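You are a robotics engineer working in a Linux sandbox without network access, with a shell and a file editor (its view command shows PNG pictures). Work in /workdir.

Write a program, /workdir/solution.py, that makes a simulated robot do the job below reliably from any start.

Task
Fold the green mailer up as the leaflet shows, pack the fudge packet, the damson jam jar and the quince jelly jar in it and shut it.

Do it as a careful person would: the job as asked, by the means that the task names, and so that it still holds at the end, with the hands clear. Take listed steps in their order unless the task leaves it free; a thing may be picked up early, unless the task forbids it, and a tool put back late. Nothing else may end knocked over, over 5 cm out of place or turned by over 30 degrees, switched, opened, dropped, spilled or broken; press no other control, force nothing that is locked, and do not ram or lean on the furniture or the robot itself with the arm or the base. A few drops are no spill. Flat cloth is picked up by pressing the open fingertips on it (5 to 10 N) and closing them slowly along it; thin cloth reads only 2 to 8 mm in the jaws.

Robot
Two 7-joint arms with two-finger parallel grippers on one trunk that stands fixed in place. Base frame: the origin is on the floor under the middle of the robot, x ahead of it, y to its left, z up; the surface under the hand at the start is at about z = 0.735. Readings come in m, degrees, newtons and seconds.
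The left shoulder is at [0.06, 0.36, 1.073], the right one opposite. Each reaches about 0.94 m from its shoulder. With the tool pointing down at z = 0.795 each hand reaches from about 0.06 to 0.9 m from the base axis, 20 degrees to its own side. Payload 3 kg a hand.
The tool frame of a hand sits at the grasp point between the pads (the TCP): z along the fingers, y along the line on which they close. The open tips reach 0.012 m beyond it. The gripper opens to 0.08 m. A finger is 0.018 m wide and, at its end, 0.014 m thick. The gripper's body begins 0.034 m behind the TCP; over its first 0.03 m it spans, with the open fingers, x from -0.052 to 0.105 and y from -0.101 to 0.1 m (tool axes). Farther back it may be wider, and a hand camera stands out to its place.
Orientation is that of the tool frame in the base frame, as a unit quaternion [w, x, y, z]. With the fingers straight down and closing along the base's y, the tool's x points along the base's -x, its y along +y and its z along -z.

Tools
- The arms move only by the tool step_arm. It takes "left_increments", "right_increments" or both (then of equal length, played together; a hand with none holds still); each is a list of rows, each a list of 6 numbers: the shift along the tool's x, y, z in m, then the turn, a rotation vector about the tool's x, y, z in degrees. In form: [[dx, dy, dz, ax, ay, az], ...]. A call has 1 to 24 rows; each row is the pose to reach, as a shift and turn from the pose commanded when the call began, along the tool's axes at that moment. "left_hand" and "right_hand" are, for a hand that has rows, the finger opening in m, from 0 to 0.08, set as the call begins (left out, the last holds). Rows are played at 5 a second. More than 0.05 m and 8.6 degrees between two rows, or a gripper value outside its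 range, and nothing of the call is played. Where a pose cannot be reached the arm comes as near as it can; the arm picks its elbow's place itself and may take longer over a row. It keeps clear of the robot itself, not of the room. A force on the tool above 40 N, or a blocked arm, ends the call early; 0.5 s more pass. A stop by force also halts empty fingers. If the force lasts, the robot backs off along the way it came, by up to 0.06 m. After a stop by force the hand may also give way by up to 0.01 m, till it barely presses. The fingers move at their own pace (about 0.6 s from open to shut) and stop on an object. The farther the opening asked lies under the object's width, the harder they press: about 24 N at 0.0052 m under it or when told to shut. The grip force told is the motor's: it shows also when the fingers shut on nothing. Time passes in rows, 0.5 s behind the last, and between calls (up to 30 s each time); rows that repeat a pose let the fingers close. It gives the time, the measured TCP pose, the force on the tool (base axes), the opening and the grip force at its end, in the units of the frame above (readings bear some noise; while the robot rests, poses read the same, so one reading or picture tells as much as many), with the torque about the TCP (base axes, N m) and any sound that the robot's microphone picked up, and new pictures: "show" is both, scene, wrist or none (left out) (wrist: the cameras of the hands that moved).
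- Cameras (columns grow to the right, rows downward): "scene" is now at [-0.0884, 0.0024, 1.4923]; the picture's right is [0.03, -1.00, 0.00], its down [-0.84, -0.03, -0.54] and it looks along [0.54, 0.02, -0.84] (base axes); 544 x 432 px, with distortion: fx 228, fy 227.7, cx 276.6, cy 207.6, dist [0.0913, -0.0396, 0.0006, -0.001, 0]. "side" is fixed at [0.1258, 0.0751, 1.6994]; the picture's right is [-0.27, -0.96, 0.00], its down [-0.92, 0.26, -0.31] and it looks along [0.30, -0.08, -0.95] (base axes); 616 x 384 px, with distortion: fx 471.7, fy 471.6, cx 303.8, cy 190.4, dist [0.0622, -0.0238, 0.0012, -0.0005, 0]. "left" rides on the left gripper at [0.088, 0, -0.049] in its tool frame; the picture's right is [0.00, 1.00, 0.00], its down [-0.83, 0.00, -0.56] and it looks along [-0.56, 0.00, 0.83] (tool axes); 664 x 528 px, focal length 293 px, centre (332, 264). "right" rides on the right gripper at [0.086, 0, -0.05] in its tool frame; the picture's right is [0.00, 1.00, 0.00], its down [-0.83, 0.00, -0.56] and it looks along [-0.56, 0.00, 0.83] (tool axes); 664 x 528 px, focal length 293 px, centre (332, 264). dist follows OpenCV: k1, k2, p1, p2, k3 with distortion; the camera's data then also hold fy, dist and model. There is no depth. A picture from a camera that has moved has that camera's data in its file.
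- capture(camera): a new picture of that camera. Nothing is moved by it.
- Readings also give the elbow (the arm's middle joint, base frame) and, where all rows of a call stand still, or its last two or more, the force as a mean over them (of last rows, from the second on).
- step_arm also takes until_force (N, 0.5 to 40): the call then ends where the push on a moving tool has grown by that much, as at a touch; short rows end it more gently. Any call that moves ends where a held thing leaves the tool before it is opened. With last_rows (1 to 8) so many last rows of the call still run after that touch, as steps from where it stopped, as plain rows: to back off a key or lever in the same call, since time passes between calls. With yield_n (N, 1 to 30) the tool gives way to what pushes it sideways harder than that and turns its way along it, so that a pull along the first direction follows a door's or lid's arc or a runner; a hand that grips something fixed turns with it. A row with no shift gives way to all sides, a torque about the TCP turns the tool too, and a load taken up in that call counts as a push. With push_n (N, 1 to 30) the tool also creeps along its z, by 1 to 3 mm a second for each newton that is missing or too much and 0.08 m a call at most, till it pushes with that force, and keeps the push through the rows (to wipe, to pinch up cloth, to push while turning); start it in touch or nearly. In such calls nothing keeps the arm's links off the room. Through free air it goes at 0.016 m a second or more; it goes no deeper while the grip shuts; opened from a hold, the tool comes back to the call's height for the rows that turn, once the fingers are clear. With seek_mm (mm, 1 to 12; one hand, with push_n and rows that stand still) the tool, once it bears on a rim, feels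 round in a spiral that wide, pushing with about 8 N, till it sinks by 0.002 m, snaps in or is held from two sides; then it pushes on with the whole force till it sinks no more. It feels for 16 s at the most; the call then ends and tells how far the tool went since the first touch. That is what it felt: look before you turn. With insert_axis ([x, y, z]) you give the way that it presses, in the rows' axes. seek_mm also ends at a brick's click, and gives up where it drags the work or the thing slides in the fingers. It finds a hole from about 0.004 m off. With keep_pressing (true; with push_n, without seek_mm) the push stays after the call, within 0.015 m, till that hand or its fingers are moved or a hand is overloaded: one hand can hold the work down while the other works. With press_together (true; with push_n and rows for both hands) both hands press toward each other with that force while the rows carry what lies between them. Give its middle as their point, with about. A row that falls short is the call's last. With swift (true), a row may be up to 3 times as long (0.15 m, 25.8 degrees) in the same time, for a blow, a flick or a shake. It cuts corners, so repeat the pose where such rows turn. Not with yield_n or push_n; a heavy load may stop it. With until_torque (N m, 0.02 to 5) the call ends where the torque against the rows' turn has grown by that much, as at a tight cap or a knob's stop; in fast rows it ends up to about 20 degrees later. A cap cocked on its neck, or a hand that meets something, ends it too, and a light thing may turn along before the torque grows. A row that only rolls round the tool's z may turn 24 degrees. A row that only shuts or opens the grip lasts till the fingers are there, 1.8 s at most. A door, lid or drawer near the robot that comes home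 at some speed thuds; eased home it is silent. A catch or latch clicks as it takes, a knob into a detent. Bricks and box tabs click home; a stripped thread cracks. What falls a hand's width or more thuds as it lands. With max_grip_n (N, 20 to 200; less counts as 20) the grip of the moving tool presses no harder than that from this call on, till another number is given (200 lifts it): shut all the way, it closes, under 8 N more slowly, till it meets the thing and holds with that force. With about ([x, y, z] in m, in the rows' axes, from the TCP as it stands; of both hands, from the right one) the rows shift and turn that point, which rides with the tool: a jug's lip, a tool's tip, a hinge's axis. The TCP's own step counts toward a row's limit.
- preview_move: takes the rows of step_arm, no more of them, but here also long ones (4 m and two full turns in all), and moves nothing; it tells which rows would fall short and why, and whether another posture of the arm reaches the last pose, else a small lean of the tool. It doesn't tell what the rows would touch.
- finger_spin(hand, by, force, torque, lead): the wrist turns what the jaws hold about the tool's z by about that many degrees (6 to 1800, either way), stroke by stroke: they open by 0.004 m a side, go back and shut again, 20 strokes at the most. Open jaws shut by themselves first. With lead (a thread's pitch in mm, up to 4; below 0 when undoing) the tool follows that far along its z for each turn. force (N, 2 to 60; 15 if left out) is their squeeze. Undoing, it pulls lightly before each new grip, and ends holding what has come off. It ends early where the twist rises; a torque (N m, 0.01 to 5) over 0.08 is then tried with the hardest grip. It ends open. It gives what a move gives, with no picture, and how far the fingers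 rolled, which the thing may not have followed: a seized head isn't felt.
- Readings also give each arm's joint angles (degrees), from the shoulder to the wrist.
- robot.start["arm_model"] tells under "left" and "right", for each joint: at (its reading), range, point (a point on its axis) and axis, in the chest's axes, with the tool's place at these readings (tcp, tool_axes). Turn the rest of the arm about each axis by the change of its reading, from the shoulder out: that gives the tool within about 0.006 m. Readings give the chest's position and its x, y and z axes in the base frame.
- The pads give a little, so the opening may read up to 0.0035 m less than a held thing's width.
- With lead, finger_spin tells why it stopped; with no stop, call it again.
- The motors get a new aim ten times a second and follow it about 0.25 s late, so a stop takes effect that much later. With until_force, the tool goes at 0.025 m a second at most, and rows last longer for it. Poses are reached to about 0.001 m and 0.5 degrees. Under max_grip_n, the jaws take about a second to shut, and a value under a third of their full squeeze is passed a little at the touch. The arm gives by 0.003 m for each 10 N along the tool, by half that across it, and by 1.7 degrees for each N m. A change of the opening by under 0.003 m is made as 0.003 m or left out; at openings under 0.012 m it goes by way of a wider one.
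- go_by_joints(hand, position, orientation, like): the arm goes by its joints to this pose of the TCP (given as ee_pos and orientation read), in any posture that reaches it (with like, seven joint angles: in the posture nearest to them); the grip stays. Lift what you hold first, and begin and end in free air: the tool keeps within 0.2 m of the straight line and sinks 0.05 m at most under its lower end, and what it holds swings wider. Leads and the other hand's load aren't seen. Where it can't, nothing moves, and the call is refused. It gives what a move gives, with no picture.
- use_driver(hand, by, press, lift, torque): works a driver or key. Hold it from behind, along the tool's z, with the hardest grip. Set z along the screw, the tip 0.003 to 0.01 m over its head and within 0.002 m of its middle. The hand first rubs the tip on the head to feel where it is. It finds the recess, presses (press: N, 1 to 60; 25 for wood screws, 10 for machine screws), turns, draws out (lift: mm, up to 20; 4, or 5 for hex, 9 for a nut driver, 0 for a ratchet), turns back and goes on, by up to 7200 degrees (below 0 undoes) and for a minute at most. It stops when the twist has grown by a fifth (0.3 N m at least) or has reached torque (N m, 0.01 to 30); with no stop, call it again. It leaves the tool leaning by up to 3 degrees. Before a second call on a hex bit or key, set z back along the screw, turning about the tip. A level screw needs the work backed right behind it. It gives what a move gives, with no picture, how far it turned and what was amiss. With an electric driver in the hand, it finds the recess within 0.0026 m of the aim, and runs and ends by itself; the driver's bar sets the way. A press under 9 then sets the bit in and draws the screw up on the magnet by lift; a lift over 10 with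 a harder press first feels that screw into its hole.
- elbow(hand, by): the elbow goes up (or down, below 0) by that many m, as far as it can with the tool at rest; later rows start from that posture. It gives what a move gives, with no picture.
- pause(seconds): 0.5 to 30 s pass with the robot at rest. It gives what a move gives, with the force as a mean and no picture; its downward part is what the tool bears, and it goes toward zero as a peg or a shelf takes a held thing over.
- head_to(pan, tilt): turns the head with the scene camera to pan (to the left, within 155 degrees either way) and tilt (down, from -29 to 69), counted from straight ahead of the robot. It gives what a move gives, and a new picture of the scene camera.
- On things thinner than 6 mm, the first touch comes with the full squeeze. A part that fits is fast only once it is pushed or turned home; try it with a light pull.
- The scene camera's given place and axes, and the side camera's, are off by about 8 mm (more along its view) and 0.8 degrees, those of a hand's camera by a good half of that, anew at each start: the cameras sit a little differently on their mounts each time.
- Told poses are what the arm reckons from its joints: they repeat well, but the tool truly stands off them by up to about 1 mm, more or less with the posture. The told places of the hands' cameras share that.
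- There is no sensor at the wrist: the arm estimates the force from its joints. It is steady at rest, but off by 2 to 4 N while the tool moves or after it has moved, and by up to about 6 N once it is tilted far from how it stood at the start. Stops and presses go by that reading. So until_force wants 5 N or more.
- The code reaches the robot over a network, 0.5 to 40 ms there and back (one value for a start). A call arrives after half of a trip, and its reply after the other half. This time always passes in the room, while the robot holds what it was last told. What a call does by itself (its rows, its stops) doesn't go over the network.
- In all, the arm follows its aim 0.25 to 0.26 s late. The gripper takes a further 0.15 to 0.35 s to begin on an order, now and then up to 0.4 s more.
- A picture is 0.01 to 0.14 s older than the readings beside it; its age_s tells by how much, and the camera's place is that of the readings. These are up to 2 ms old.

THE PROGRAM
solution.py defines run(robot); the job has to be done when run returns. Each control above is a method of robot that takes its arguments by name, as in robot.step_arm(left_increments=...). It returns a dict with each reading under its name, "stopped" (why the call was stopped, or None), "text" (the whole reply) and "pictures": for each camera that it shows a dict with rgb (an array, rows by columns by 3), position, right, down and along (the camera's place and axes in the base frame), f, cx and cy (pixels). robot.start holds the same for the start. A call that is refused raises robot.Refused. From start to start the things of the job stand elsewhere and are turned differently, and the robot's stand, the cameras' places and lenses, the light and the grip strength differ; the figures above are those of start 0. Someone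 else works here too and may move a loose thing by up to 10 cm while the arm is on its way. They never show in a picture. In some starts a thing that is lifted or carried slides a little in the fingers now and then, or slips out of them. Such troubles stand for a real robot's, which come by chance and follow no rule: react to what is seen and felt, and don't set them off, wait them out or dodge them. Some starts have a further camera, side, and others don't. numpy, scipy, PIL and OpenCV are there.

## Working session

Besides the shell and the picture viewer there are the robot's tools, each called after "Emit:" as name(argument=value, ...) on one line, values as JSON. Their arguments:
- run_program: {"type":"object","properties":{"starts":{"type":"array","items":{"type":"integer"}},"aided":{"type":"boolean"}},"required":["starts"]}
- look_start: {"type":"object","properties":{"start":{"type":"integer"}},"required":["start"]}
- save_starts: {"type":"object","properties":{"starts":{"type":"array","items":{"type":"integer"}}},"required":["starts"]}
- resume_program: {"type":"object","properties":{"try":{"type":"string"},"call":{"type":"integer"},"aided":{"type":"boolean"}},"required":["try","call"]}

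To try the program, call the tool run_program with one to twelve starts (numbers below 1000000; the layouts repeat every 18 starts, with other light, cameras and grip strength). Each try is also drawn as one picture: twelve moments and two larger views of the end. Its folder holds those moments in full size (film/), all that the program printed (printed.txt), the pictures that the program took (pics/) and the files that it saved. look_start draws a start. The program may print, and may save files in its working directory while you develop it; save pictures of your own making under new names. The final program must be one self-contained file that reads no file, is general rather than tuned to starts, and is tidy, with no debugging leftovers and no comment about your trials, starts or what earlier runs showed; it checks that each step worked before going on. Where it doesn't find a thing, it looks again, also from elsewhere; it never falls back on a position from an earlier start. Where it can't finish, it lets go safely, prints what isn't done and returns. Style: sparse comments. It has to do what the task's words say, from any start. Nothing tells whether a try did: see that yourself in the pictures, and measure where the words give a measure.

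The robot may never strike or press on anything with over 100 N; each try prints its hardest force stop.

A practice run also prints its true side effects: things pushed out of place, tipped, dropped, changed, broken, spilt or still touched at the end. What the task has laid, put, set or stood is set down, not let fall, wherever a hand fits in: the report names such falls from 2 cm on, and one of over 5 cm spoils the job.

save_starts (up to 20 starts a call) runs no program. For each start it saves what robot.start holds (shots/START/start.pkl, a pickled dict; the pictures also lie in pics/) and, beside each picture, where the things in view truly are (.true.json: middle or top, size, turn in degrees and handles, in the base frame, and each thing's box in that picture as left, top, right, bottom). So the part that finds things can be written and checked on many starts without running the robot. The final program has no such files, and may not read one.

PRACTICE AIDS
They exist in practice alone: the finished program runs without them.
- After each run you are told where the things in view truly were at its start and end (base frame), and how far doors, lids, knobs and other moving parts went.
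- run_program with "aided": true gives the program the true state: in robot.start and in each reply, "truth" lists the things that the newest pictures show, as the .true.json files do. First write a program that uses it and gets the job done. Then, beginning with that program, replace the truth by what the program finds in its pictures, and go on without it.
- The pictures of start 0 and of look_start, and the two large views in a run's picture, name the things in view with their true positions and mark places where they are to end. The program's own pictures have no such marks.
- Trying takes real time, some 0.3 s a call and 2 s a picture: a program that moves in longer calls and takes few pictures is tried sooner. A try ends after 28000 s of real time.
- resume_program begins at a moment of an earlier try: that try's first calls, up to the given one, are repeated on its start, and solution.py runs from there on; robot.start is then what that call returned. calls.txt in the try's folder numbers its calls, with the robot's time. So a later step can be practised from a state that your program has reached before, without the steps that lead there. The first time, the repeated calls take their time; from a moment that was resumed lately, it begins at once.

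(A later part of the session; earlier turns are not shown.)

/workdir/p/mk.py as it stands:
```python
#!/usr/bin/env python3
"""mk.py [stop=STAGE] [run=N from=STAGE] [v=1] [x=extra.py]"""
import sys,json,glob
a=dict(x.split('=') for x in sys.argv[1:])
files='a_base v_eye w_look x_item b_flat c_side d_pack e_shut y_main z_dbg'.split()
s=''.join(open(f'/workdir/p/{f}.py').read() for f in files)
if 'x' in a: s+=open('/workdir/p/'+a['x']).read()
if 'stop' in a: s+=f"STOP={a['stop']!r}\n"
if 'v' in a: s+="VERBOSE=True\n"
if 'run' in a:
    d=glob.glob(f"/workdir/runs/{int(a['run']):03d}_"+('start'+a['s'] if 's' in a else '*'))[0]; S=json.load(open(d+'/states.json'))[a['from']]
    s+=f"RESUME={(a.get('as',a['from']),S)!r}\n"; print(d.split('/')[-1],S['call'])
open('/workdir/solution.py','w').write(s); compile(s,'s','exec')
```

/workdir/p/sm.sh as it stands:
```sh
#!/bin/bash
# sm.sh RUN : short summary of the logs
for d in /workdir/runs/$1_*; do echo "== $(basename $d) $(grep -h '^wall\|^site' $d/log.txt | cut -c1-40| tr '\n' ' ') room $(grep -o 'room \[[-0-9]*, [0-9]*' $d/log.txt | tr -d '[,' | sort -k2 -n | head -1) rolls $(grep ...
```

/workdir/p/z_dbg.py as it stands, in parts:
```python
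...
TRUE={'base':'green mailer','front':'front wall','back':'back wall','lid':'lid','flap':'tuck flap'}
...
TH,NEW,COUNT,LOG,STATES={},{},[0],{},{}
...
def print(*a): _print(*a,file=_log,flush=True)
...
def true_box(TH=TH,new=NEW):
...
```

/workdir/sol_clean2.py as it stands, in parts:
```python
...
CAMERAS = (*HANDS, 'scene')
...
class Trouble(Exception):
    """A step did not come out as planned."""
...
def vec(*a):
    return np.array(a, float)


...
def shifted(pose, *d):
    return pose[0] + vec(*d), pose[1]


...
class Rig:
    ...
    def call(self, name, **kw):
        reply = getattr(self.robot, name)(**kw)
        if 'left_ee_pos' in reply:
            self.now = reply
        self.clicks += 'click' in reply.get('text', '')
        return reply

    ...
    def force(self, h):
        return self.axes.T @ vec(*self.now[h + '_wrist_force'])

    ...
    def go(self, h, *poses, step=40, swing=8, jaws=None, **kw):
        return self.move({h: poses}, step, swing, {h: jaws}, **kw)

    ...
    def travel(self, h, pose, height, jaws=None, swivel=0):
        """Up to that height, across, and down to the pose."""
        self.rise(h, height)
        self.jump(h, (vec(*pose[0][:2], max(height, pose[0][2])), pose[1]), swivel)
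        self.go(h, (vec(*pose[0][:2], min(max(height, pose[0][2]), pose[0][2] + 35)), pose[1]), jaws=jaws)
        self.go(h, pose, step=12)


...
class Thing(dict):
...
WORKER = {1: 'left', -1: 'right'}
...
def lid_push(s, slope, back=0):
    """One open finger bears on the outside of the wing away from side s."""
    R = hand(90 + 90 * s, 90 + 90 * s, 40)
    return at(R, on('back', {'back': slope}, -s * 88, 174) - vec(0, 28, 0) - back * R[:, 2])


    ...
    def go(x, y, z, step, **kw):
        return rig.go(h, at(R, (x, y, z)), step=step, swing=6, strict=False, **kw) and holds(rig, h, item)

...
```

Emit:
run_program(starts=[59,60,36,77], aided=true)

```text
start 59: the program ran to its end; ended at 884 s after 551 calls; force stops 0; side effects: none; picture: runs/165_start59/film.png
truly, at the start (base frame, m): green mailer middle [0.445, 0.077, 0.736], turned 137.0 degrees; fudge packet middle [0.32, -0.264, 0.744], turned 107.0 degrees; green mailer inside top [0.443, 0.074, 0.738], turned 137.0 degrees; damson jam jar middle [0.309, 0.464, 0.755], turned 128.0 degrees; quince jelly jar middle [0.446, 0.378, 0.755], turned -121.0 degrees; leaflet middle [0.779, 0.13, 0.868], turned -84.0 degrees; green mailer left front ear middle [0.579, 0.06, 0.736], turned to -0.0 degrees (shut 90.0, open 0.0); green mailer left wall top middle [0.56, -0.031, 0.736], turned to -0.0 degrees (shut 90.0, open 0.0); green mailer left inner wall middle [0.585, -0.054, 0.736], turned to -0.0 degrees (shut 90.0, open 0.0); green mailer left outer wall middle [0.535, -0.007, 0.736], turned to -0.0 degrees (shut 90.0, open 0.0); green mailer left back ear middle [0.471, -0.055, 0.736], turned to 0.0 degrees (shut 90.0, open 0.0); green mailer front wall middle [0.5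, 0.136, 0.736], turned to 0.0 degrees (shut 90.0, open 0.0); green mailer back wall middle [0.39, 0.018, 0.736], turned to -0.0 degrees (shut 90.0, open 0.0); green mailer left lid wing middle [0.411, -0.109, 0.736], turned to 0.0 degrees (shut 90.0, open 0.0); green mailer right front ear middle [0.42, 0.209, 0.736], turned to -0.0 degrees (shut 90.0, open 0.0); green mailer lid middle [0.336, -0.039, 0.736], turned to -0.0 degrees (shut 90.0, open 0.0)
truly, at the end (base frame, m): green mailer middle [0.454, 0.009, 0.736], turned 87.0 degrees; fudge packet middle [0.445, -0.033, 0.747], turned 180.0 degrees; green mailer inside top [0.45, 0.009, 0.738], turned 87.0 degrees; damson jam jar middle [0.477, 0.041, 0.758], turned 79.0 degrees; quince jelly jar middle [0.437, 0.01, 0.758], turned -172.0 degrees; green mailer left lid wing middle [0.447, -0.07, 0.824], turned to 91.6 degrees (shut 90.0, open 0.0); green mailer right lid wing middle [0.456, 0.087, 0.824], turned to 93.2 degrees (shut 90.0, open 0.0); green mailer left wall top middle [0.449, -0.079, 0.8], turned to 88.3 degrees (shut 90.0, open 0.0); green mailer right wall top middle [0.458, 0.096, 0.799], turned to 90.5 degrees (shut 90.0, open 0.0); green mailer left outer wall middle [0.449, -0.082, 0.768], turned to 89.6 degrees (shut 90.0, open 0.0); green mailer right outer wall middle [0.459, 0.1, 0.768], turned to 89.6 degrees (shut 90.0, open 0.0); green mailer left front ear middle [0.477, -0.08, 0.767], turned to 89.4 degrees (shut 90.0, open 0.0); green mailer left inner wall middle [0.449, -0.075, 0.769], turned to 91.0 degrees (shut 90.0, open 0.0); green mailer right inner wall middle [0.458, 0.093, 0.769], turned to 88.9 degrees (shut 90.0, open 0.0); green mailer right front ear middle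 [0.486, 0.095, 0.767], turned to 89.8 degrees (shut 90.0, open 0.0); green mailer right back ear middle [0.431, 0.098, 0.766], turned to 89.4 degrees (shut 90.0, open 0.0)
truly, parts that move: green mailer left front ear turns from 90 (shut) to 0 (open) degrees: -0 at the start, -0 to 156.7 on the way, 89.4 at the end; green mailer left wall top turns from 90 (shut) to 0 (open) degrees: -0 at the start, -0 to 89.6 on the way, 88.3 at the end; green mailer left inner wall turns from 90 (shut) to 0 (open) degrees: -0 at the start, -0 to 119.4 on the way, 91 at the end; green mailer left outer wall turns from 90 (shut) to 0 (open) degrees: -0 at the start, -0.1 to 113.2 on the way, 89.6 at the end; green mailer left back ear turns from 90 (shut) to 0 (open) degrees: 0 at the start, 0 to 135.8 on the way, 89.4 at the end; green mailer front wall turns from 90 (shut) to 0 (open) degrees: 0 at the start, -14 to 105 on the way, 89.4 at the end; green mailer back wall turns from 90 (shut) to 0 (open) degrees: -0 at the start, -0 to 115.4 on the way, 90.6 at the end; green mailer left lid wing turns from 90 (shut) to 0 (open) degrees: 0 at the start, -1.2 to 154.2 on the way, 91.6 at the end
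FAILED 551 Trouble('the lid does not stay down') ['shut:1389']

start 60: the program ran to its end; ended at 924 s after 580 calls; force stops 1, the hardest at 46 N; side effects: none; picture: runs/165_start60/film.png
truly, at the start (base frame, m): green mailer middle [0.438, 0.028, 0.736], turned -96.0 degrees; fudge packet middle [0.539, -0.376, 0.744], turned 52.0 degrees; green mailer inside top [0.442, 0.027, 0.738], turned -96.0 degrees; damson jam jar middle [0.504, 0.373, 0.755], turned 26.0 degrees; quince jelly jar middle [0.562, 0.22, 0.755], turned -138.0 degrees; green mailer right lid wing middle [0.587, -0.09, 0.736], turned to 0.0 degrees (shut 90.0, open 0.0); green mailer right back ear middle [0.506, -0.088, 0.736], turned to 0.0 degrees (shut 90.0, open 0.0); green mailer right wall top middle [0.423, -0.129, 0.736], turned to -0.0 degrees (shut 90.0, open 0.0); green mailer left inner wall middle [0.457, 0.218, 0.736], turned to -0.0 degrees (shut 90.0, open 0.0); green mailer right outer wall middle [0.426, -0.094, 0.736], turned to -0.0 degrees (shut 90.0, open 0.0); green mailer right inner wall middle [0.42, -0.163, 0.736], turned to -0.0 degrees (shut 90.0, open 0.0); green mailer lid middle [0.597, 0.012, 0.736], turned to -0.0 degrees (shut 90.0, open 0.0); green mailer left wall top middle [0.453, 0.184, 0.736], turned to -0.0 degrees (shut 90.0, open 0.0); green mailer back wall middle [0.519, 0.02, 0.736], turned to -0.0 degrees (shut 90.0, open 0.0); green mailer tuck flap middle [0.672, 0.005, 0.736], turned to -0.0 degrees (shut 90.0, open 0.0); green mailer left outer wall middle [0.45, 0.15, 0.736], turned to -0.0 degrees (shut 90.0, open 0.0)
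truly, at the end (base frame, m): green mailer middle [0.457, 0.009, 0.736], turned 84.0 degrees; fudge packet middle [0.452, -0.032, 0.747], turned -3.0 degrees; green mailer inside top [0.453, 0.009, 0.738], turned 84.0 degrees; damson jam jar middle [0.484, 0.038, 0.758], turned -25.0 degrees; quince jelly jar middle [0.442, 0.011, 0.758], turned -149.0 degrees; green mailer left wall top middle [0.448, -0.079, 0.8], turned to 89.4 degrees (shut 90.0, open 0.0); green mailer right wall top middle [0.466, 0.096, 0.799], turned to 90.5 degrees (shut 90.0, open 0.0); green mailer left lid wing middle [0.453, -0.071, 0.794], turned to 91.1 degrees (shut 90.0, open 0.0); green mailer right lid wing middle [0.469, 0.086, 0.794], turned to 92.6 degrees (shut 90.0, open 0.0); green mailer left outer wall middle [0.448, -0.082, 0.768], turned to 89.6 degrees (shut 90.0, open 0.0); green mailer left front ear middle [0.476, -0.082, 0.767], turned to 89.4 degrees (shut 90.0, open 0.0); green mailer right outer wall middle [0.467, 0.099, 0.768], turned to 89.6 degrees (shut 90.0, open 0.0); green mailer left inner wall middle [0.449, -0.075, 0.769], turned to 90.0 degrees (shut 90.0, open 0.0); green mailer right back ear middle [0.439, 0.098, 0.766], turned to 89.4 degrees (shut 90.0, open 0.0); green mailer right inner wall middle [0.466, 0.092, 0.769], turned to 88.8 degrees (shut 90.0, open 0.0); green mailer right front ear middle [0.494, 0.093, 0.767], turned to 89.5 degrees (shut 90.0, open 0.0)
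truly, parts that move: green mailer right lid wing turns from 90 (shut) to 0 (open) degrees: 0 at the start, 0 to 172 on the way, 92.6 at the end; green mailer right back ear turns from 90 (shut) to 0 (open) degrees: 0 at the start, 0 to 134.2 on the way, 89.4 at the end; green mailer right wall top turns from 90 (shut) to 0 (open) degrees: -0 at the start, -0 to 99 on the way, 90.5 at the end; green mailer left inner wall turns from 90 (shut) to 0 (open) degrees: -0 at the start, -0 to 118.3 on the way, 90 at the end; green mailer right outer wall turns from 90 (shut) to 0 (open) degrees: -0 at the start, -0 to 112.2 on the way, 89.6 at the end; green mailer right inner wall turns from 90 (shut) to 0 (open) degrees: -0 at the start, -0 to 111.5 on the way, 88.8 at the end; green mailer lid turns from 90 (shut) to 0 (open) degrees: -0 at the start, -1.6 to 69 on the way, 68.9 at the end; green mailer left wall top turns from 90 (shut) to 0 (open) degrees: -0 at the start, -0 to 89.8 on the way, 89.4 at the end
FAILED 580 Trouble('the lid does not stay down') ['shut:1389']

start 36: the program ran to its end; ended at 611 s after 368 calls; force stops 0; side effects: treat box lid is still touched; treat box left side is still touched; treat box left inner is still touched; treat box left roll is still touched; picture: runs/165_start36/film.png
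truly, at the start (base frame, m): green mailer middle [0.356, -0.044, 0.736], turned -61.0 degrees; fudge packet middle [0.535, -0.258, 0.744], turned -79.0 degrees; green mailer inside top [0.359, -0.042, 0.738], turned -61.0 degrees; damson jam jar middle [0.29, 0.311, 0.755], turned 96.0 degrees; quince jelly jar middle [0.527, 0.223, 0.755], turned 25.0 degrees; leaflet middle [0.75, -0.107, 0.868], turned -99.0 degrees; green mailer tuck flap middle [0.561, 0.071, 0.736], turned to -0.0 degrees (shut 90.0, open 0.0); green mailer left lid wing middle [0.445, 0.123, 0.736], turned to 0.0 degrees (shut 90.0, open 0.0); green mailer right inner wall middle [0.449, -0.211, 0.736], turned to -0.0 degrees (shut 90.0, open 0.0); green mailer right wall top middle [0.433, -0.181, 0.736], turned to -0.0 degrees (shut 90.0, open 0.0); green mailer lid middle [0.495, 0.034, 0.736], turned to -0.0 degrees (shut 90.0, open 0.0); green mailer right back ear middle [0.478, -0.1, 0.736], turned to 0.0 degrees (shut 90.0, open 0.0); green mailer right lid wing middle [0.545, -0.056, 0.736], turned to 0.0 degrees (shut 90.0, open 0.0); green mailer right outer wall middle [0.416, -0.151, 0.736], turned to -0.0 degrees (shut 90.0, open 0.0); green mailer left back ear middle [0.372, 0.09, 0.736], turned to 0.0 degrees (shut 90.0, open 0.0); green mailer back wall middle [0.426, -0.004, 0.736], turned to -0.0 degrees (shut 90.0, open 0.0)
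truly, at the end (base frame, m): green mailer middle [0.484, 0.009, 0.741], turned 84.0 degrees; fudge packet middle [0.558, -0.32, 0.744], turned 0.0 degrees; green mailer inside top [0.481, 0.009, 0.742], turned 84.0 degrees; damson jam jar middle [0.458, 0.481, 0.755], turned 96.0 degrees; quince jelly jar middle [0.577, 0.48, 0.755], turned 25.0 degrees; green mailer left inner wall middle [0.477, -0.076, 0.773], turned to 105.3 degrees (shut 90.0, open 0.0); green mailer left outer wall middle [0.476, -0.082, 0.771], turned to 89.9 degrees (shut 90.0, open 0.0); green mailer left front ear middle [0.509, -0.083, 0.77], turned to 89.5 degrees (shut 90.0, open 0.0); green mailer left wall top middle [0.478, -0.08, 0.803], turned to 75.0 degrees (shut 90.0, open 0.0); green mailer right lid wing middle [0.432, 0.116, 0.853], turned to 1.4 degrees (shut 90.0, open 0.0); green mailer left back ear middle [0.438, -0.075, 0.777], turned to 89.4 degrees (shut 90.0, open 0.0); green mailer right inner wall middle [0.505, 0.149, 0.829], turned to 1.1 degrees (shut 90.0, open 0.0); green mailer right wall top middle [0.501, 0.133, 0.799], turned to 0.3 degrees (shut 90.0, open 0.0); green mailer right back ear middle [0.457, 0.104, 0.78], turned to 75.1 degrees (shut 90.0, open 0.0); green mailer lid middle [0.42, 0.014, 0.851], turned to 19.9 degrees (shut 90.0, open 0.0); green mailer front wall middle [0.539, 0.002, 0.769], turned to 81.0 degrees (shut 90.0, open 0.0)
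truly, parts that move: green mailer tuck flap turns from 90 (shut) to 0 (open) degrees: -0 at the start, -0 to 0.1 on the way, 0.1 at the end; green mailer left lid wing turns from 90 (shut) to 0 (open) degrees: 0 at the start, 0 to 0.2 on the way, 0 at the end; green mailer right inner wall turns from 90 (shut) to 0 (open) degrees: -0 at the start, -0 to 7.6 on the way, 1.1 at the end; green mailer right wall top turns from 90 (shut) to 0 (open) degrees: -0 at the start, -0 to 8.3 on the way, 0.3 at the end; green mailer lid turns from 90 (shut) to 0 (open) degrees: -0 at the start, -0.3 to 24.3 on the way, 19.9 at the end; green mailer right back ear turns from 90 (shut) to 0 (open) degrees: 0 at the start, 0 to 132.5 on the way, 75.1 at the end; green mailer right lid wing turns from 90 (shut) to 0 (open) degrees: 0 at the start, 0 to 9.7 on the way, 1.4 at the end; green mailer right outer wall turns from 90 (shut) to 0 (open) degrees: -0 at the start, -0 to 111.7 on the way, 58.4 at the end
FAILED 368 Trouble('the tab did not click into its slot') ['lock_left:1177', 'latch:1157']

start 77: the program ran to its end; ended at 903 s after 577 calls; force stops 0; side effects: none; picture: runs/165_start77/film.png
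truly, at the start (base frame, m): green mailer middle [0.445, 0.077, 0.736], turned 137.0 degrees; fudge packet middle [0.32, -0.264, 0.744], turned 107.0 degrees; green mailer inside top [0.443, 0.074, 0.738], turned 137.0 degrees; damson jam jar middle [0.309, 0.464, 0.755], turned 128.0 degrees; quince jelly jar middle [0.446, 0.378, 0.755], turned -121.0 degrees; green mailer left inner wall middle [0.585, -0.054, 0.736], turned to -0.0 degrees (shut 90.0, open 0.0); green mailer left wall top middle [0.56, -0.031, 0.736], turned to -0.0 degrees (shut 90.0, open 0.0); green mailer left outer wall middle [0.535, -0.007, 0.736], turned to -0.0 degrees (shut 90.0, open 0.0); green mailer left front ear middle [0.579, 0.06, 0.736], turned to -0.0 degrees (shut 90.0, open 0.0); green mailer left back ear middle [0.471, -0.055, 0.736], turned to 0.0 degrees (shut 90.0, open 0.0); leaflet middle [0.779, 0.13, 0.868], turned -84.0 degrees; green mailer left lid wing middle [0.411, -0.109, 0.736], turned to 0.0 degrees (shut 90.0, open 0.0); green mailer front wall middle [0.5, 0.136, 0.736], turned to 0.0 degrees (shut 90.0, open 0.0); green mailer back wall middle [0.39, 0.018, 0.736], turned to -0.0 degrees (shut 90.0, open 0.0); green mailer right front ear middle [0.42, 0.209, 0.736], turned to -0.0 degrees (shut 90.0, open 0.0); green mailer lid middle [0.336, -0.039, 0.736], turned to -0.0 degrees (shut 90.0, open 0.0)
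truly, at the end (base frame, m): green mailer middle [0.463, 0.006, 0.736], turned 84.0 degrees; fudge packet middle [0.456, -0.035, 0.747], turned 176.0 degrees; green mailer inside top [0.459, 0.006, 0.738], turned 84.0 degrees; quince jelly jar middle [0.445, 0.008, 0.758], turned -170.0 degrees; green mailer left wall top middle [0.455, -0.082, 0.8], turned to 89.1 degrees (shut 90.0, open 0.0); green mailer right wall top middle [0.472, 0.093, 0.8], turned to 90.4 degrees (shut 90.0, open 0.0); green mailer left outer wall middle [0.454, -0.085, 0.768], turned to 89.6 degrees (shut 90.0, open 0.0); green mailer left front ear middle [0.483, -0.084, 0.767], turned to 89.4 degrees (shut 90.0, open 0.0); green mailer right outer wall middle [0.472, 0.096, 0.768], turned to 89.6 degrees (shut 90.0, open 0.0); green mailer left inner wall middle [0.455, -0.078, 0.769], turned to 90.3 degrees (shut 90.0, open 0.0); green mailer left lid wing middle [0.454, -0.072, 0.774], turned to 92.8 degrees (shut 90.0, open 0.0); green mailer right back ear middle [0.445, 0.096, 0.766], turned to 89.4 degrees (shut 90.0, open 0.0); green mailer right inner wall middle [0.471, 0.089, 0.769], turned to 88.9 degrees (shut 90.0, open 0.0); green mailer left back ear middle [0.428, -0.079, 0.766], turned to 89.4 degrees (shut 90.0, open 0.0); green mailer right lid wing middle [0.469, 0.083, 0.774], turned to 94.2 degrees (shut 90.0, open 0.0); green mailer right front ear middle [0.5, 0.09, 0.767], turned to 89.5 degrees (shut 90.0, open 0.0)
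truly, parts that move: green mailer left inner wall turns from 90 (shut) to 0 (open) degrees: -0 at the start, -0 to 118.4 on the way, 90.3 at the end; green mailer left wall top turns from 90 (shut) to 0 (open) degrees: -0 at the start, -0 to 90 on the way, 89.1 at the end; green mailer left outer wall turns from 90 (shut) to 0 (open) degrees: -0 at the start, -0.1 to 113 on the way, 89.6 at the end; green mailer left front ear turns from 90 (shut) to 0 (open) degrees: -0 at the start, -0 to 156.7 on the way, 89.4 at the end; green mailer left back ear turns from 90 (shut) to 0 (open) degrees: 0 at the start, 0 to 135.5 on the way, 89.4 at the end; green mailer left lid wing turns from 90 (shut) to 0 (open) degrees: 0 at the start, -0.3 to 156.7 on the way, 92.8 at the end; green mailer front wall turns from 90 (shut) to 0 (open) degrees: 0 at the start, -13.9 to 105.2 on the way, 89.2 at the end; green mailer back wall turns from 90 (shut) to 0 (open) degrees: -0 at the start, -0 to 115.3 on the way, 91.2 at the end
DONE
```

```bash
cd /workdir; p/sm.sh 165; for s in 59 60 36 77; do echo "=== $s"; sed -n '/ lock_left /,/ lock_right /p' runs/165_start$s/log.txt | head -24 | cut -c1-210; sed -n '/ shut t=/,$p' runs/165_start$s/log.txt | cut -c1-160; done
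```

```text
== 165_start36 wall -630.0 site 426.28736069456363 [470.  10.]  room room 124 48 rolls 21 shuts 0 minq see 0.82
FAILED 368 Trouble('the tab did not click into its slot') ['lock_left:1177', 'latch:1157']
== 165_start59 wall -510.0 site 451.74804891531056 [470.  10.]  room room -16 470 rolls 6 shuts 0 minq see 0.78
  MSG 542 stopped in row 3 (right hand): the held thing left the tool; the commanded pose is now the measured one
FAILED 551 Trouble('the lid does not stay down') ['shut:1389']
== 165_start60 wall -650.0 site 480 [470.  10.]  room room 129 25 rolls 6 shuts 0 minq see 0.82
missed r p=[ 542 -372  29] F=[ 0 1 -2] o=42 q=[-19 31 19 128 -39 40 -20]
  MSG 571 stopped in row 3 (right hand): the force on the tool passed its limit at 46 N (the readings are from after the stop); the commanded pose is now the measured one
FAILED 580 Trouble('the lid does not stay down') ['shut:1389']
== 165_start77 wall -525.0 site 455.0 [470.  10.]  room room 7 392 rolls 6 shuts 0 minq see 0.84
pressed -8.77199089018714 True
=== 59
@ 236 lock_left t=482 room [24, 213]
254 palm f89 b50? l-0 o87.3 t61.6 tab=52.72,14.7 g=0.0 op64.4 [-87.  -8.  42.] [ 2.  2. 16.] [-0.78 -0.62  0.38] box-0,1,0.2 T0
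269 lid f88 b88? l10 o87.3 t61.6 tab=52.54,14.8 g=0.1 op64.4 [-87. -10.  42.] [ 3. -3. 15.] [-0.6  -0.48  0.08] box0,-1,-0.7 T0
273 shut f88 b89? l9 o90.3 t61.5 tab=84.52,3.8 g=37.1 op12.9 [-87. -10.  43.] [ 1. -0. 16.] [-0.81 -0.78  0.3 ] box1,-1,-0.9 T0
277 square f88 b89? l9 o90.4 t60.2 tab=84.48,3.9 g=37.1 op8.9 [-90.  -8.  42.] [-2. -3. 11.] [-0.51  0.15 -0.17] box-2,-0,-1.6 T0
283 roll3 f88 b88? l9 o90.4 t62.4 tab=84.47,3.7 g=37.0 op9.2 [-89. -10.  42.] [-4.  2. 21.] [-1.12 -0.03 -0.11] box-1,-1,-1.3 T1
289 roll6 f88 b88? l9 o90.4 t67.4 tab=84.56,3.2 g=36.9 op10.0 [-88. -10.  41.] [-6.  2. 27.] [-1.18 -0.6  -0.01] box-1,-1,-1.0 T2
293 roll9 f88 b86? l8 o90.4 t73.1 tab=84.56,2.5 g=36.9 op11.1 [-88. -10.  41.] [-2.  1. 24.] [-1.02 -0.62  0.08] box0,-3,-2.1 T2
299 roll12 f88 b86? l8 o90.4 t80.1 tab=84.60,1.7 g=37.1 CLICK op12.2 [-87. -10.  39.] [-2. -0. 24.] [-0.98 -0.4   0.26] box1,-3,-2.2 T2
315 seat f88 b88 l7 o90.4 t89.6 tab=84.28,0.6 g=0.0 op24.1 [-87. -13.  39.] [-2.  6. 29.] [-1.21  0.26 -0.1 ] box0,-6,-2.9 T2
322 see 0.78 at 474,10,87 err 0.3,-0.1,0.1 front=88? back=88? lid=7?(+4) fearL=90 bearL=89 outL=90 topL=89 inL=91 fearR=87?(-11) bearR=86(-11) outR=58 topR=0(+5) inR=1(+15) 
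@ 322 lock_right t=580 room [24, 237]
@ 522 shut t=858 room [135, 511]
524 see 0.95 at 454,9,87 err 0.9,1.5,0.0 front=90 back=89 lid=9 flap=103 fearL=89? bearL=89? outL=90? topL=88 inL=91? wingL=92 fearR=89? bearR=89 outR=90 topR=9
537 L60 front=90 back=91 lid=57 flap=118 wingL=92 wingR=93 |-1,-1,0.0 
     F [ 1. -5.  3.] [-0. -0. 18.] tip [  0.  -35.3  58.6]
   item fudge  [-42.3   6.6  12. ] tilt 0 
   item damson [ 33.3 -21.5  23. ] tilt 0 
   item quince [ 0.2 16.8 23. ] tilt 0 
541 P63 front=90 back=90 lid=61 flap=115 wingL=92 wingR=93 |-1,-1,0.0 
     F [ 1. -3.  3.] [ 1.  0. 18.] tip [  0.  -38.   53.9]
  MSG 542 stopped in row 3 (right hand): the held thing left the tool; the commanded pose is now the measured one
  l p=[100 -5 75] F=[-1 0 6] o=44 q=[-22 39 30 135 84 63 12]
  r p=[ 13 -38 100] F=[0 0 1] o=29 q=[ 13 36 23 108 15 58 -60]
546 P67 front=90 back=90 lid=65 flap=106 wingL=92 wingR=93 |-1,-1,-0.0 
     F [ 1. -0.  0.] [-1.  1. 18.] tip [  0.  -46.4  47.7]
   item fudge  [-42.3   6.3  12. ] tilt 0 
   item damson [ 33.3 -21.6  23. ] tilt 0 
   item quince [ 0.2 16.7 23. ] tilt 0 
FAILED 551 Trouble('the lid does not stay down') ['shut:1389']
=== 60
@ 255 lock_left t=509 room [164, 253]
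273 palm f89 b52? l-0 o87.3 t65.6 tab=52.40,14.3 g=0.8 op64.0 [-87.  -7.  42.] [ 0.  3. 15.] [-0.75 -0.72  0.16] box0,1,-0.0 T0
288 lid f87 b90? l6 o87.4 t63.7 tab=52.48,14.4 g=0.3 op64.0 [-87.  -9.  43.] [ 2. -2. 12.] [-0.45 -0.74 -0.01] box0,1,-0.2 T0
292 shut f88 b91? l4 o90.2 t64.0 tab=84.51,3.6 g=30.4 op12.7 [-87.  -8.  43.] [-0.  0. 14.] [-0.4  -0.8   0.03] box1,-0,-1.3 T1
296 square f87 b92? l6 o90.4 t61.3 tab=84.42,3.8 g=30.7 op8.8 [-89.  -8.  42.] [-1.  1. 11.] [-0.1   0.34 -0.64] box-1,1,-1.8 T0
302 roll3 f87 b88? l1 o90.4 t64.9 tab=84.56,3.5 g=30.8 op9.4 [-88. -10.  42.] [-2.  1. 22.] [-0.66 -0.05 -0.23] box-1,-0,-1.1 T2
308 roll6 f86 b88? l1 o90.4 t70.5 tab=84.54,2.8 g=31.1 op10.1 [-87. -11.  41.] [-2.  0. 26.] [-0.78 -0.19 -0.06] box0,-1,-1.5 T2
313 roll9 f86 b88? l1 o90.4 t77.1 tab=84.55,2.1 g=31.2 op11.2 [-87. -11.  40.] [-3. -1. 23.] [-0.85 -0.13 -0.06] box1,-2,-2.0 T2
318 roll12 f86 b88? l2 o90.4 t84.2 tab=84.53,1.3 g=30.5 CLICK op12.3 [-86. -11.  39.] [-1.  1. 26.] [-0.98 -0.25  0.11] box2,-3,-2.6 T2
333 seat f88 b90 l1 o90.4 t89.8 tab=83.72,0.6 g=0.1 op24.3 [-84. -11.  39.] [-0.  4. 27.] [-0.65  0.22 -0.16] box1,-4,-3.6 T1
340 see 0.92 at 469,12,86 err -0.9,1.1,0.0 front=88? back=90? fearL=90 bearL=89 outL=90 topL=90 inL=90 fearR=92(-11) bearR=87(-12) outR=58(-3) topR=0(+5) 
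@ 340 lock_right t=608 room [164, 256]
@ 540 shut t=895 room [270, 529]
542 see 0.94 at 457,9,84 err -0.4,2.3,-0.1 front=90 back=90 flap=106 fearL=89? bearL=89? outL=90? topL=89 inL=90? wingL=91(+3) fearR=89 bearR=89 outR=90 topR=90
554 L60 front=90 back=91 lid=57 flap=118 wingL=91 wingR=93 |0,-2,0.2 
     F [ 2. -2.  3.] [ 1.  2. 12.] tip [  0.  -36.4  58.4]
   item fudge  [-41.1   0.8  12. ] tilt 0 
   item damson [ 32.1 -24.2  23. ] tilt 0 
   item quince [ 0.5 15.5 23. ] tilt 0 
558 P63 front=90 back=90 lid=61 flap=116 wingL=91 wingR=93 |0,-2,-0.0 
     F [ 4. -2.  2.] [ 1.  2. 12.] tip [  0.  -36.7  53.6]
562 P67 front=89 back=91 lid=65 flap=106 wingL=91 wingR=93 |0,-2,0.1 
     F [ 3. -0.  1.] [ 1.  2. 11.] tip [  0.  -46.5  47.8]
566 P72 front=89 back=91 lid=67 flap=105 wingL=91 wingR=93 |0,-2,0.1 
     F [-1.  5.  7.] [ 1.  2. 11.] tip [  0.  -46.6  43.4]
570 P80 front=86 back=91 lid=68 flap=103 wingL=91 wingR=93 |0,-2,0.1 
     F [-8. 13. 28.] [ 1.  2. 10.] tip [  0.  -48.6  43. ]
  MSG 571 stopped in row 3 (right hand): the force on the tool passed its limit at 46 N (the readings are from after the stop); the commanded pose is now the me
  l p=[100 -7 76] F=[1 2 7] o=44 q=[-21 40 29 132 79 64 15]
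  r p=[ 13 -40 103] F=[0 2 0] o=30 q=[ 14 28 24 123  2 30 -49]
575 P86 front=88 back=91 lid=69 flap=104 wingL=91 wingR=93 |0,-3,0.5 
     F [ 1.  1. -2.] [-0.  2. 16.] tip [  0.  -47.   40.4]
   item fudge  [-40.8   0.9  12. ] tilt 0 
   item damson [ 32.2 -23.7  23. ] tilt 0 
   item quince [ 1.  15.3 23. ] tilt 0 
FAILED 580 Trouble('the lid does not stay down') ['shut:1389']
=== 36
@ 228 lock_left t=482 room [144, 226]
247 palm f89 b52? l-0 o87.1 t63.7 tab=50.99,15.7 g=0.2 op64.3 [-86.  -9.  42.] [ 1.  4. 21.] [-0.91 -0.64  0.28] box-1,0,0.6 T0
262 lid f90 b74? l-0 o88.0 t65.4 tab=51.51,14.4 g=0.5 op64.6 [-86. -12.  43.] [ 3. -5. 19.] [-0.65 -0.26 -0.17] box-0,-4,-1.0 T3
266 shut f91 b74? l18 o90.3 t62.4 tab=84.48,3.7 g=29.0 op10.9 [-86. -11.  43.] [ 2. -0. 18.] [-0.91 -0.5   0.25] box1,-12,-6.7 T3
270 square f91 b72? l18 o90.3 t61.7 tab=84.51,3.8 g=28.7 op9.5 [-88. -10.  42.] [ 1. -2. 18.] [-0.61  0.02 -0.79] box-0,-8,-4.6 T2
276 roll3 f90 b72? l24 o90.4 t63.6 tab=84.52,3.6 g=29.1 op9.9 [-88. -12.  42.] [-2. -0. 27.] [-1.02  0.23 -0.49] box0,-9,-4.5 T3
280 roll6 f90 b74? l24 o90.4 t65.3 tab=84.55,3.4 g=29.1 op10.5 [-87. -12.  42.] [-2. -1. 23.] [-1.11 -0.27 -0.61] box0,-9,-4.5 T3
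286 roll9 f89 b74? l24 o90.4 t67.7 tab=84.55,3.1 g=28.8 op11.6 [-87. -13.  41.] [-3. -0. 28.] [-1.17 -0.3  -0.46] box1,-10,-4.6 T3
290 roll12 f89 b72? l24 o90.4 t67.7 tab=84.43,3.1 g=29.1 op12.2 [-86. -12.  41.] [ 1. -1. 26.] [-1.22  0.03 -0.24] box1,-10,-4.9 T2
295 roll14 f89 b72? l23 o90.4 t68.6 tab=84.51,3.0 g=29.1 op12.9 [-86. -12.  40.] [-1. -1. 29.] [-1.19 -0.3  -0.2 ] box1,-11,-5.3 T3
299 roll7 f83 b73? l19 o90.3 t66.6 tab=84.49,3.3 g=28.6 op11.9 [-85. -13.  41.] [-1. -2. 29.] [-1.19 -0.16 -0.23] box2,-13,-6.3 T3
303 roll0 f82 b72? l18 o90.1 t65.8 tab=84.53,3.4 g=29.1 op10.5 [-86. -13.  42.] [ 1. -2. 30.] [-1.07  0.35 -0.17] box2,-14,-6.4 T3
308 roll3 f82 b72? l21 o90.4 t67.8 tab=84.43,3.1 g=29.2 op10.5 [-86. -13.  41.] [-1. -1. 28.] [-1.37 -0.15 -0.49] box1,-12,-5.6 T3
312 roll6 f82 b74? l22 o90.4 t69.1 tab=84.49,3.0 g=29.3 op10.9 [-86. -13.  41.] [ 1. -3. 26.] [-1.24 -0.27 -0.43] box1,-11,-4.6 T3
317 roll9 f82 b72? l24 o90.4 t71.0 tab=84.52,2.8 g=29.0 op11.6 [-86. -13.  41.] [-2. -3. 29.] [-1.15 -0.37 -0.34] box1,-11,-4.8 T3
321 roll12 f82 b72? l24 o90.4 t72.5 tab=84.58,2.6 g=29.0 op12.2 [-86. -13.  40.] [-1. -1. 27.] [-1.28 -0.26 -0.35] box1,-12,-5.1 T3
325 roll14 f82 b71? l23 o90.4 t74.3 tab=84.63,2.4 g=29.0 op13.3 [-86. -13.  40.] [ 0. -3. 26.] [-1.25 -0.33 -0.02] box1,-12,-5.4 T3
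330 roll7 f80 b72? l19 o90.1 t72.3 tab=84.59,2.7 g=28.9 op11.9 [-85. -13.  41.] [ 3. -3. 29.] [-1.13  0.15 -0.23] box2,-15,-6.6 T3
334 roll0 f80 b70? l18 o89.9 t71.3 tab=84.52,2.8 g=28.8 op11.6 [-86. -13.  41.] [ 1.  0. 34.] [-1.35  0.39 -0.18] box1,-16,-7.3 T4
339 roll3 f80 b72? l21 o90.3 t72.2 tab=84.48,2.7 g=28.7 op10.5 [-86. -13.  41.] [ 1. -4. 26.] [-1.1   0.05 -0.37] box1,-13,-5.6 T3
344 roll6 f80 b72? l23 o90.4 t74.3 tab=84.52,2.4 g=29.6 op10.9 [-86. -13.  41.] [-0. -1. 28.] [-1.14 -0.23 -0.57] box1,-12,-5.0 T3
348 roll9 f81 b72? l24 o90.4 t75.4 tab=84.49,2.3 g=29.0 op11.6 [-86. -13.  41.] [-1. -0. 29.] [-1.23 -0.3  -0.21] box1,-12,-5.0 T3
352 roll12 f81 b72? l24 o90.4 t76.0 tab=84.47,2.2 g=28.9 op12.2 [-86. -13.  40.] [-0. -3. 23.] [-0.98 -0.25 -0.17] box1,-12,-5.0 T3
357 roll14 f81 b72? l24 o90.4 t76.8 tab=84.56,2.1 g=29.0 op12.9 [-86. -12.  40.] [-1. -3. 28.] [-1.19 -0.25 -0.38] box1,-13,-5.3 T3
=== 77
@ 239 lock_left t=486 room [38, 216]
257 palm f89 b52? l0 o87.3 t64.9 tab=52.16,14.6 g=0.2 op63.6 [-87.  -8.  42.] [-1.  3. 17.] [-0.74 -1.02  0.01] box-0,2,0.1 T0
272 lid f86 b90? l6 o87.4 t64.1 tab=52.18,14.6 g=0.6 op63.6 [-86. -10.  42.] [ 0. -2. 16.] [-0.73 -0.76 -0.24] box-0,2,0.2 T1
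276 shut f88 b90? l4 o90.2 t64.9 tab=84.57,3.5 g=36.9 op12.6 [-86.  -9.  43.] [ 1. -2. 14.] [-0.53 -0.9   0.11] box1,1,-1.2 T1
280 square f87 b92? l6 o90.4 t61.2 tab=84.43,3.8 g=37.1 op8.9 [-88.  -8.  42.] [-3. -2. 11.] [-0.18  0.03 -0.55] box-0,2,-2.2 T0
291 roll3 f86 b88? l2 o90.4 t65.5 tab=84.54,3.4 g=36.6 op9.2 [-88. -10.  41.] [-6.  1. 26.] [-1.06 -0.36 -0.3 ] box0,0,-1.8 T2
297 roll6 f86 b88? l2 o90.4 t70.0 tab=84.56,2.9 g=37.1 op10.0 [-87. -10.  41.] [-4. -0. 27.] [-0.97 -0.48 -0.07] box1,-0,-1.7 T2
301 roll9 f86 b88? l1 o90.4 t75.1 tab=84.50,2.3 g=37.0 op11.1 [-87. -11.  41.] [-3. -3. 25.] [-0.8  -0.5  -0.23] box0,-1,-1.7 T2
307 roll12 f86 b88? l1 o90.4 t81.0 tab=84.58,1.6 g=37.0 CLICK op12.2 [-86. -10.  39.] [-3. -0. 24.] [-0.87 -0.27  0.28] box1,-1,-2.4 T2
321 seat f88 b90 l1 o90.4 t90.0 tab=83.83,0.6 g=0.1 op24.1 [-85. -12.  39.] [-4.  2. 27.] [-0.77 -0.16 -0.04] box1,-3,-3.2 T1
328 see 0.90 at 470,8,87 err 0.3,-0.9,-0.2 front=88? back=91? fearL=90 bearL=89 outL=90 topL=89 inL=90 fearR=91?(-10) bearR=87(-9) outR=59 
@ 328 lock_right t=586 room [39, 240]
@ 527 shut t=867 room [150, 516]
529 see 0.92 at 464,6,84 err -0.6,-0.7,-0.2 front=90 back=90 flap=107 fearL=89? bearL=89? outL=90? topL=89 inL=90? wingL=93 fearR=90? bearR=89 outR=90 topR=90 i
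541 L60 front=90 back=91 lid=58 flap=112 wingL=93 wingR=94 |1,1,0.1 
     F [-0. -4.  6.] [ 1.  0. 12.] tip [  0.  -41.8  57.6]
   item fudge  [-41.3   3.1  12. ] tilt 0 
   item damson [ 33.4 -20.7  23. ] tilt 0 
   item quince [ 0.4 18.3 23. ] tilt 0 
545 P63 front=90 back=90 lid=62 flap=109 wingL=93 wingR=94 |1,1,-0.0 
     F [ 0. -4.  6.] [ 1.  0. 12.] tip [  0.  -43.6  52.5]
549 P67 front=89 back=91 lid=66 flap=106 wingL=93 wingR=94 |1,1,0.1 
     F [-1. -1.  2.] [ 1.  0. 12.] tip [  0.  -46.4  45.8]
553 P72 front=89 back=91 lid=70 flap=104 wingL=93 wingR=94 |1,1,0.1 
     F [1. 0. 2.] [ 1.  0. 11.] tip [  0.  -46.4  38.1]
557 P80 front=89 back=91 lid=78 flap=100 wingL=93 wingR=94 |1,2,-0.0 
     F [-1. -1.  3.] [ 1.  0. 11.] tip [  0.  -46.2  25.3]
561 P86 front=89 back=91 lid=85 flap=95 wingL=93 wingR=94 |1,2,-0.1 
     F [-2. -1.  2.] [ 0.  0. 12.] tip [  0.  -46.2  15. ]
pressed -8.77199089018714 True
577 lid 0.90 at 463,6,84 err 0.4,-2.0,0.0 front=88? back=92? lid=85? flap=95?(-5) fearL=89 bearL=89 outL=90 topL=89 inL=90 wingL=93 fearR=90 bearR=89 outR=90 to
DONE
@ 577 end t=903 room [39, 574]
```

```bash
cd /workdir; grep -n "def things" -A14 p/v_eye.py; grep -h " palm " runs/1[3-6]*/log.txt | grep -o "op6.*" | cut -c1-70 | sort -t']' -k2 | head -70; for s in 59 60 77; do echo == $s; sed -n '/ pack t=/,/ crease_flap t=/p' runs/165_start$s/log.txt | cut -c1-120; done
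```

```text
203:def things():
204-    jar = prism(circle(21.6, 16), 0, 40)
205-    return (Thing('green mailer', 'green', 'card'),
206-            Thing('fudge packet', 'fudge', 'packet', prism(oblong(-39, 39, -21, 21), 0, 19), 180),
207-            Thing('damson jam jar', 'damson', 'jar', jar, 1),
208-            Thing('quince jelly jar', 'quince', 'jar', jar, 1))
op63.6 [-87.  -8.  43.] [ 0.  1. 16.] [-0.52 -0.73 -0.03]
op63.9 [-87.  -7.  43.] [ 0.  2. 14.] [-0.56 -0.59  0.2 ]
op64.0 [-87.  -7.  42.] [ 0.  3. 15.] [-0.75 -0.72  0.16] box0,1,-0.0 
op63.8 [-86.  -9.  42.] [ 1.  4. 15.] [-0.57 -0.67  0.25]
op64.3 [-86.  -9.  42.] [ 1.  4. 21.] [-0.91 -0.64  0.28] box-1,0,0.6 
op64.1 [-86.  -8.  43.] [ 2.  1. 14.] [-0.66 -0.66  0.11]
op64.4 [-87.  -8.  42.] [ 2.  2. 16.] [-0.78 -0.62  0.38] box-0,1,0.2 
op63.6 [-86.  -8.  42.] [-0.  2. 16.] [-0.57 -0.76  0.21]
op64.0 [-87.  -8.  42.] [-0.  3. 15.] [-0.69 -0.8   0.27] box-1,0,-0.3
op64.3 [-86.  -7.  42.] [-0.  3. 17.] [-0.78 -1.06  0.4 ]
op64.5 [-86.  -8.  43.] [-1.  1. 12.] [-0.19 -0.64  0.07]
op64.4 [-86.  -8.  42.] [-1.  1. 14.] [-0.67 -1.05  0.19]
op64.0 [-86.  -8.  43.] [-1.  1. 18.] [-0.84 -0.89  0.18]
op64.2 [-86.  -7.  42.] [-1.  2. 15.] [-0.53 -0.95  0.08]
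op63.6 [-87.  -8.  42.] [-1.  3. 17.] [-0.74 -1.02  0.01] box-0,2,0.1 
op63.6 [-88.  -7.  43.] [-1.  5. 16.] [-1.01 -1.11  0.27]
op64.0 [-87.  -8.  42.] [-1.  6. 14.] [-0.66 -0.8   0.05]
op64.0 [-87.  -7.  43.] [-2.  1. 14.] [-0.53 -1.13  0.13]
op64.0 [-86.  -8.  43.] [-2.  2. 15.] [-0.59 -0.98  0.14]
op64.4 [-87.  -8.  43.] [-2.  2. 15.] [-0.67 -1.14  0.07]
op63.6 [-87.  -8.  43.] [-2.  4. 14.] [-0.85 -0.84  0.09]
op63.8 [-87.  -8.  43.] [-3.  1. 14.] [-0.39 -1.08  0.23]
op63.7 [-86.  -9.  42.] [-3.  5. 16.] [-1.09 -1.33  0.16]
== 59
@ 377 pack t=648 room [25, 359]
381 take 105 fudge  at 563,-319 err 2.5,0.3 -0.2 
383 take 60 fudge  at 563,-319 err 2.2,0.4 -0.1 
392 see 0.90 at 475,8,86 err 0.3,1.6,-0.3 front=89 back=89? lid=5? fearL=89 bearL=89 outL=90 topL=88 inL=91 fearR=90? be
down True r p=[-34 -1 36] F=[ 0 -1 0] o=47 q=[ 13  38  24 114  -9  50 -133]
404 in back=90? |-0,-1,0.4 
408 take 105 quince at 462,480 err 0.8,-0.4  
410 take 60 quince at 461,478 err -0.2,-2.0  
418 see 0.94 at 475,8,87 err -0.3,-0.1,-0.1 front=90? back=90? lid=5? fearL=89 bearL=89? outL=90 topL=88 inL=91 fearR=90
down True l p=[ 0 15 44] F=[ 0 -1 1] o=49 q=[ 14  37  24 115  -4  49 -144]
430 in back=89? |-0,2,0.5 
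434 take 105 damson at 305,462 err -3.6,-2.5  
436 take 60 damson at 306,462 err -2.8,-2.2  
444 see 0.94 at 474,7,87 err -0.2,0.3,-0.1 front=89 back=89? lid=5? fearL=89 bearL=89? outL=90 topL=88 inL=91? fearR=90 
down True l p=[ 34 -21 44] F=[-1 -1 0] o=48 q=[ 10  38  24 112  -6  52 -147]
456 in back=89? |1,-1,0.4 
@ 456 crease_wings t=764 room [25, 401]
459 packed back=89? lid=5? |1,-1,0.4 
   item fudge  [-41.    6.1  12. ] tilt 0 
   item damson [ 33.3 -20.5  23. ] tilt 0 
   item quince [ 0.5 17.  23. ] tilt 0 
462 see 0.92 at 474,9,87 err 0.0,0.7,0.0 front=89? back=89? lid=5? fearL=89 bearL=89 outL=90 topL=88 inL=91 fearR=90? be
486 see 0.93 at 469,9,88 err -0.0,0.8,0.3 front=89? back=88? lid=5? fearL=89 bearL=89 outL=90 topL=88 inL=91 wingL=92 fe
@ 501 crease_flap t=832 room [-16, 470]
== 60
@ 394 pack t=677 room [166, 377]
398 take 105 fudge  at 557,-319 err -1.3,1.1 0.2 
400 take 60 fudge  at 556,-318 err -2.2,1.6 0.6 
410 see 0.94 at 471,10,86 err 0.5,1.7,-0.1 front=89 back=88? fearL=89 bearL=89 outL=90 topL=90 inL=90 fearR=90? bearR=89
down True r p=[-33 -1 37] F=[ 2 1 -1] o=46 q=[ 13  38  24 115  -8  49 -133]
422 in back=88? |-1,-2,0.2 
426 take 105 quince at 578,479 err -3.1,-0.9  
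428 take 60 quince at 576,478 err -4.6,-1.5  
436 see 0.94 at 471,10,86 err -0.7,1.2,0.2 front=89 back=88? fearL=89 bearL=89? outL=90 topL=90 inL=90? fearR=90 bearR=8
down True l p=[ 1 14 44] F=[-1 -1 2] o=48 q=[ 14  37  24 116  -4  49 -145]
448 in back=89? |0,-1,-0.1 
452 take 105 damson at 456,478 err -2.7,-1.8  
454 take 60 damson at 454,475 err -4.6,-5.0  
462 see 0.94 at 471,9,86 err -1.0,1.2,0.2 front=89 back=89? fearL=89 bearL=89? outL=90 topL=90 inL=90? fearR=90 bearR=89
down True l p=[ 33 -21 44] F=[-1 -1 1] o=48 q=[ 11  38  23 113  -5  51 -148]
474 in back=89? |1,-1,-0.1 
@ 474 crease_wings t=799 room [132, 402]
477 packed back=89? |1,-1,-0.1 
   item fudge  [-41.5   1.9  12. ] tilt 0 
   item damson [ 32.3 -20.9  23. ] tilt 0 
   item quince [ 0.6 15.9 23. ] tilt 0 
480 see 0.91 at 471,9,86 err -0.5,1.7,-0.2 front=90? back=89? fearL=89 bearL=89 outL=90 topL=90 inL=90 fearR=90? bearR=8
504 see 0.87 at 466,10,86 err -0.7,1.6,0.0 front=90? back=90? fearL=89 bearL=89? outL=90 topL=90 inL=90 wingL=91 fearR=8
@ 519 crease_flap t=868 room [143, 488]
== 77
@ 382 pack t=655 room [41, 363]
386 take 105 fudge  at 563,-320 err 2.1,0.0 0.6 
388 take 60 fudge  at 563,-320 err 1.9,-0.1 0.5 
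397 see 0.95 at 472,6,86 err -0.5,-1.6,-0.5 front=89 back=89? fearL=89 bearL=89 outL=90 topL=89 inL=90 fearR=90? bearR=8
down True r p=[-35 -1 37] F=[-1 -3 2] o=47 q=[ 13  38  24 115  -8  49 -133]
409 in back=89? |1,2,0.4 
413 take 105 quince at 459,479 err 0.5,-0.8  
415 take 60 quince at 459,479 err 0.1,-0.9  
423 see 0.95 at 472,6,86 err 0.2,-1.1,0.1 front=89? back=89? fearL=89 bearL=89? outL=90 topL=89 inL=90 fearR=90 bearR=89
down True l p=[ 1 15 44] F=[ 2 -1 -1] o=49 q=[ 14  37  24 115  -4  49 -145]
435 in back=89? |-1,1,-0.1 
439 take 105 damson at 310,465 err 0.7,0.6  
441 take 60 damson at 307,462 err -1.7,-1.7  
449 see 0.95 at 472,6,86 err 0.4,-0.9,0.1 front=89? back=89? fearL=89 bearL=89? outL=90 topL=89 inL=90 fearR=90 bearR=89
down True l p=[ 34 -21 44] F=[ 1 -1 -1] o=48 q=[ 11  38  23 112  -5  52 -148]
461 in back=89? |-0,1,-0.1 
@ 461 crease_wings t=771 room [7, 392]
464 packed back=89? |-0,1,-0.1 
   item fudge  [-41.2   3.2  12. ] tilt 0 
   item damson [ 33.6 -19.8  23. ] tilt 0 
   item quince [ 0.9 18.1 23. ] tilt 0 
467 see 0.92 at 472,6,86 err -0.2,-1.0,-0.2 front=89? back=89? fearL=89 bearL=89 outL=90 topL=89 inL=90 fearR=90? bearR=
491 see 0.92 at 471,6,86 err -0.6,-1.1,-0.2 front=90? back=90? fearL=89 bearL=89 outL=90 topL=89 inL=90 wingL=93 fearR=9
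@ 506 crease_flap t=840 room [16, 475]
```

```bash
cd /workdir; cat > p/xd.py <<'EOF'
def full(rig,t):
    for c in CAMERAS: rig.call('capture',camera=c)
    pose,f=true_box(); d=rig.axes.T@(vec(*pose[:2],735)-rig.origin)
    print(COUNT[0],t,' '.join(f"{k}={f[k]:.1f}{'?'*(TRUE[k] not in NEW)}" for k in 'front back lid wingR fearL bearL outL topL inL bearR'.split() if k in f),'Fr',rig.force('right').round(),'Fl',rig.force('left').round(),d[:2].round(),'T',TH['green mailer']['tilt'])
def raise_lid(rig, s, slope):
    h = WORKER[-s]
    full(rig,'pre')
    rig.travel(h, shifted(lid_push(s, slope, 60), 0, 28, 0), 220, 56)
    rig.go(h, shifted(lid_push(s, slope), 0, 28, 0), step=15)
    for a in np.linspace(slope + 8, 94, 10):
        rig.go(h, lid_push(s, a), step=6); full(rig,f'a{a:.0f}')
def latch(rig,s): raise Trouble('x')
EOF
p/mk.py v=1 x=xd.py run=165 s=36 from=lock_left
```

```text
165_start36 228
```

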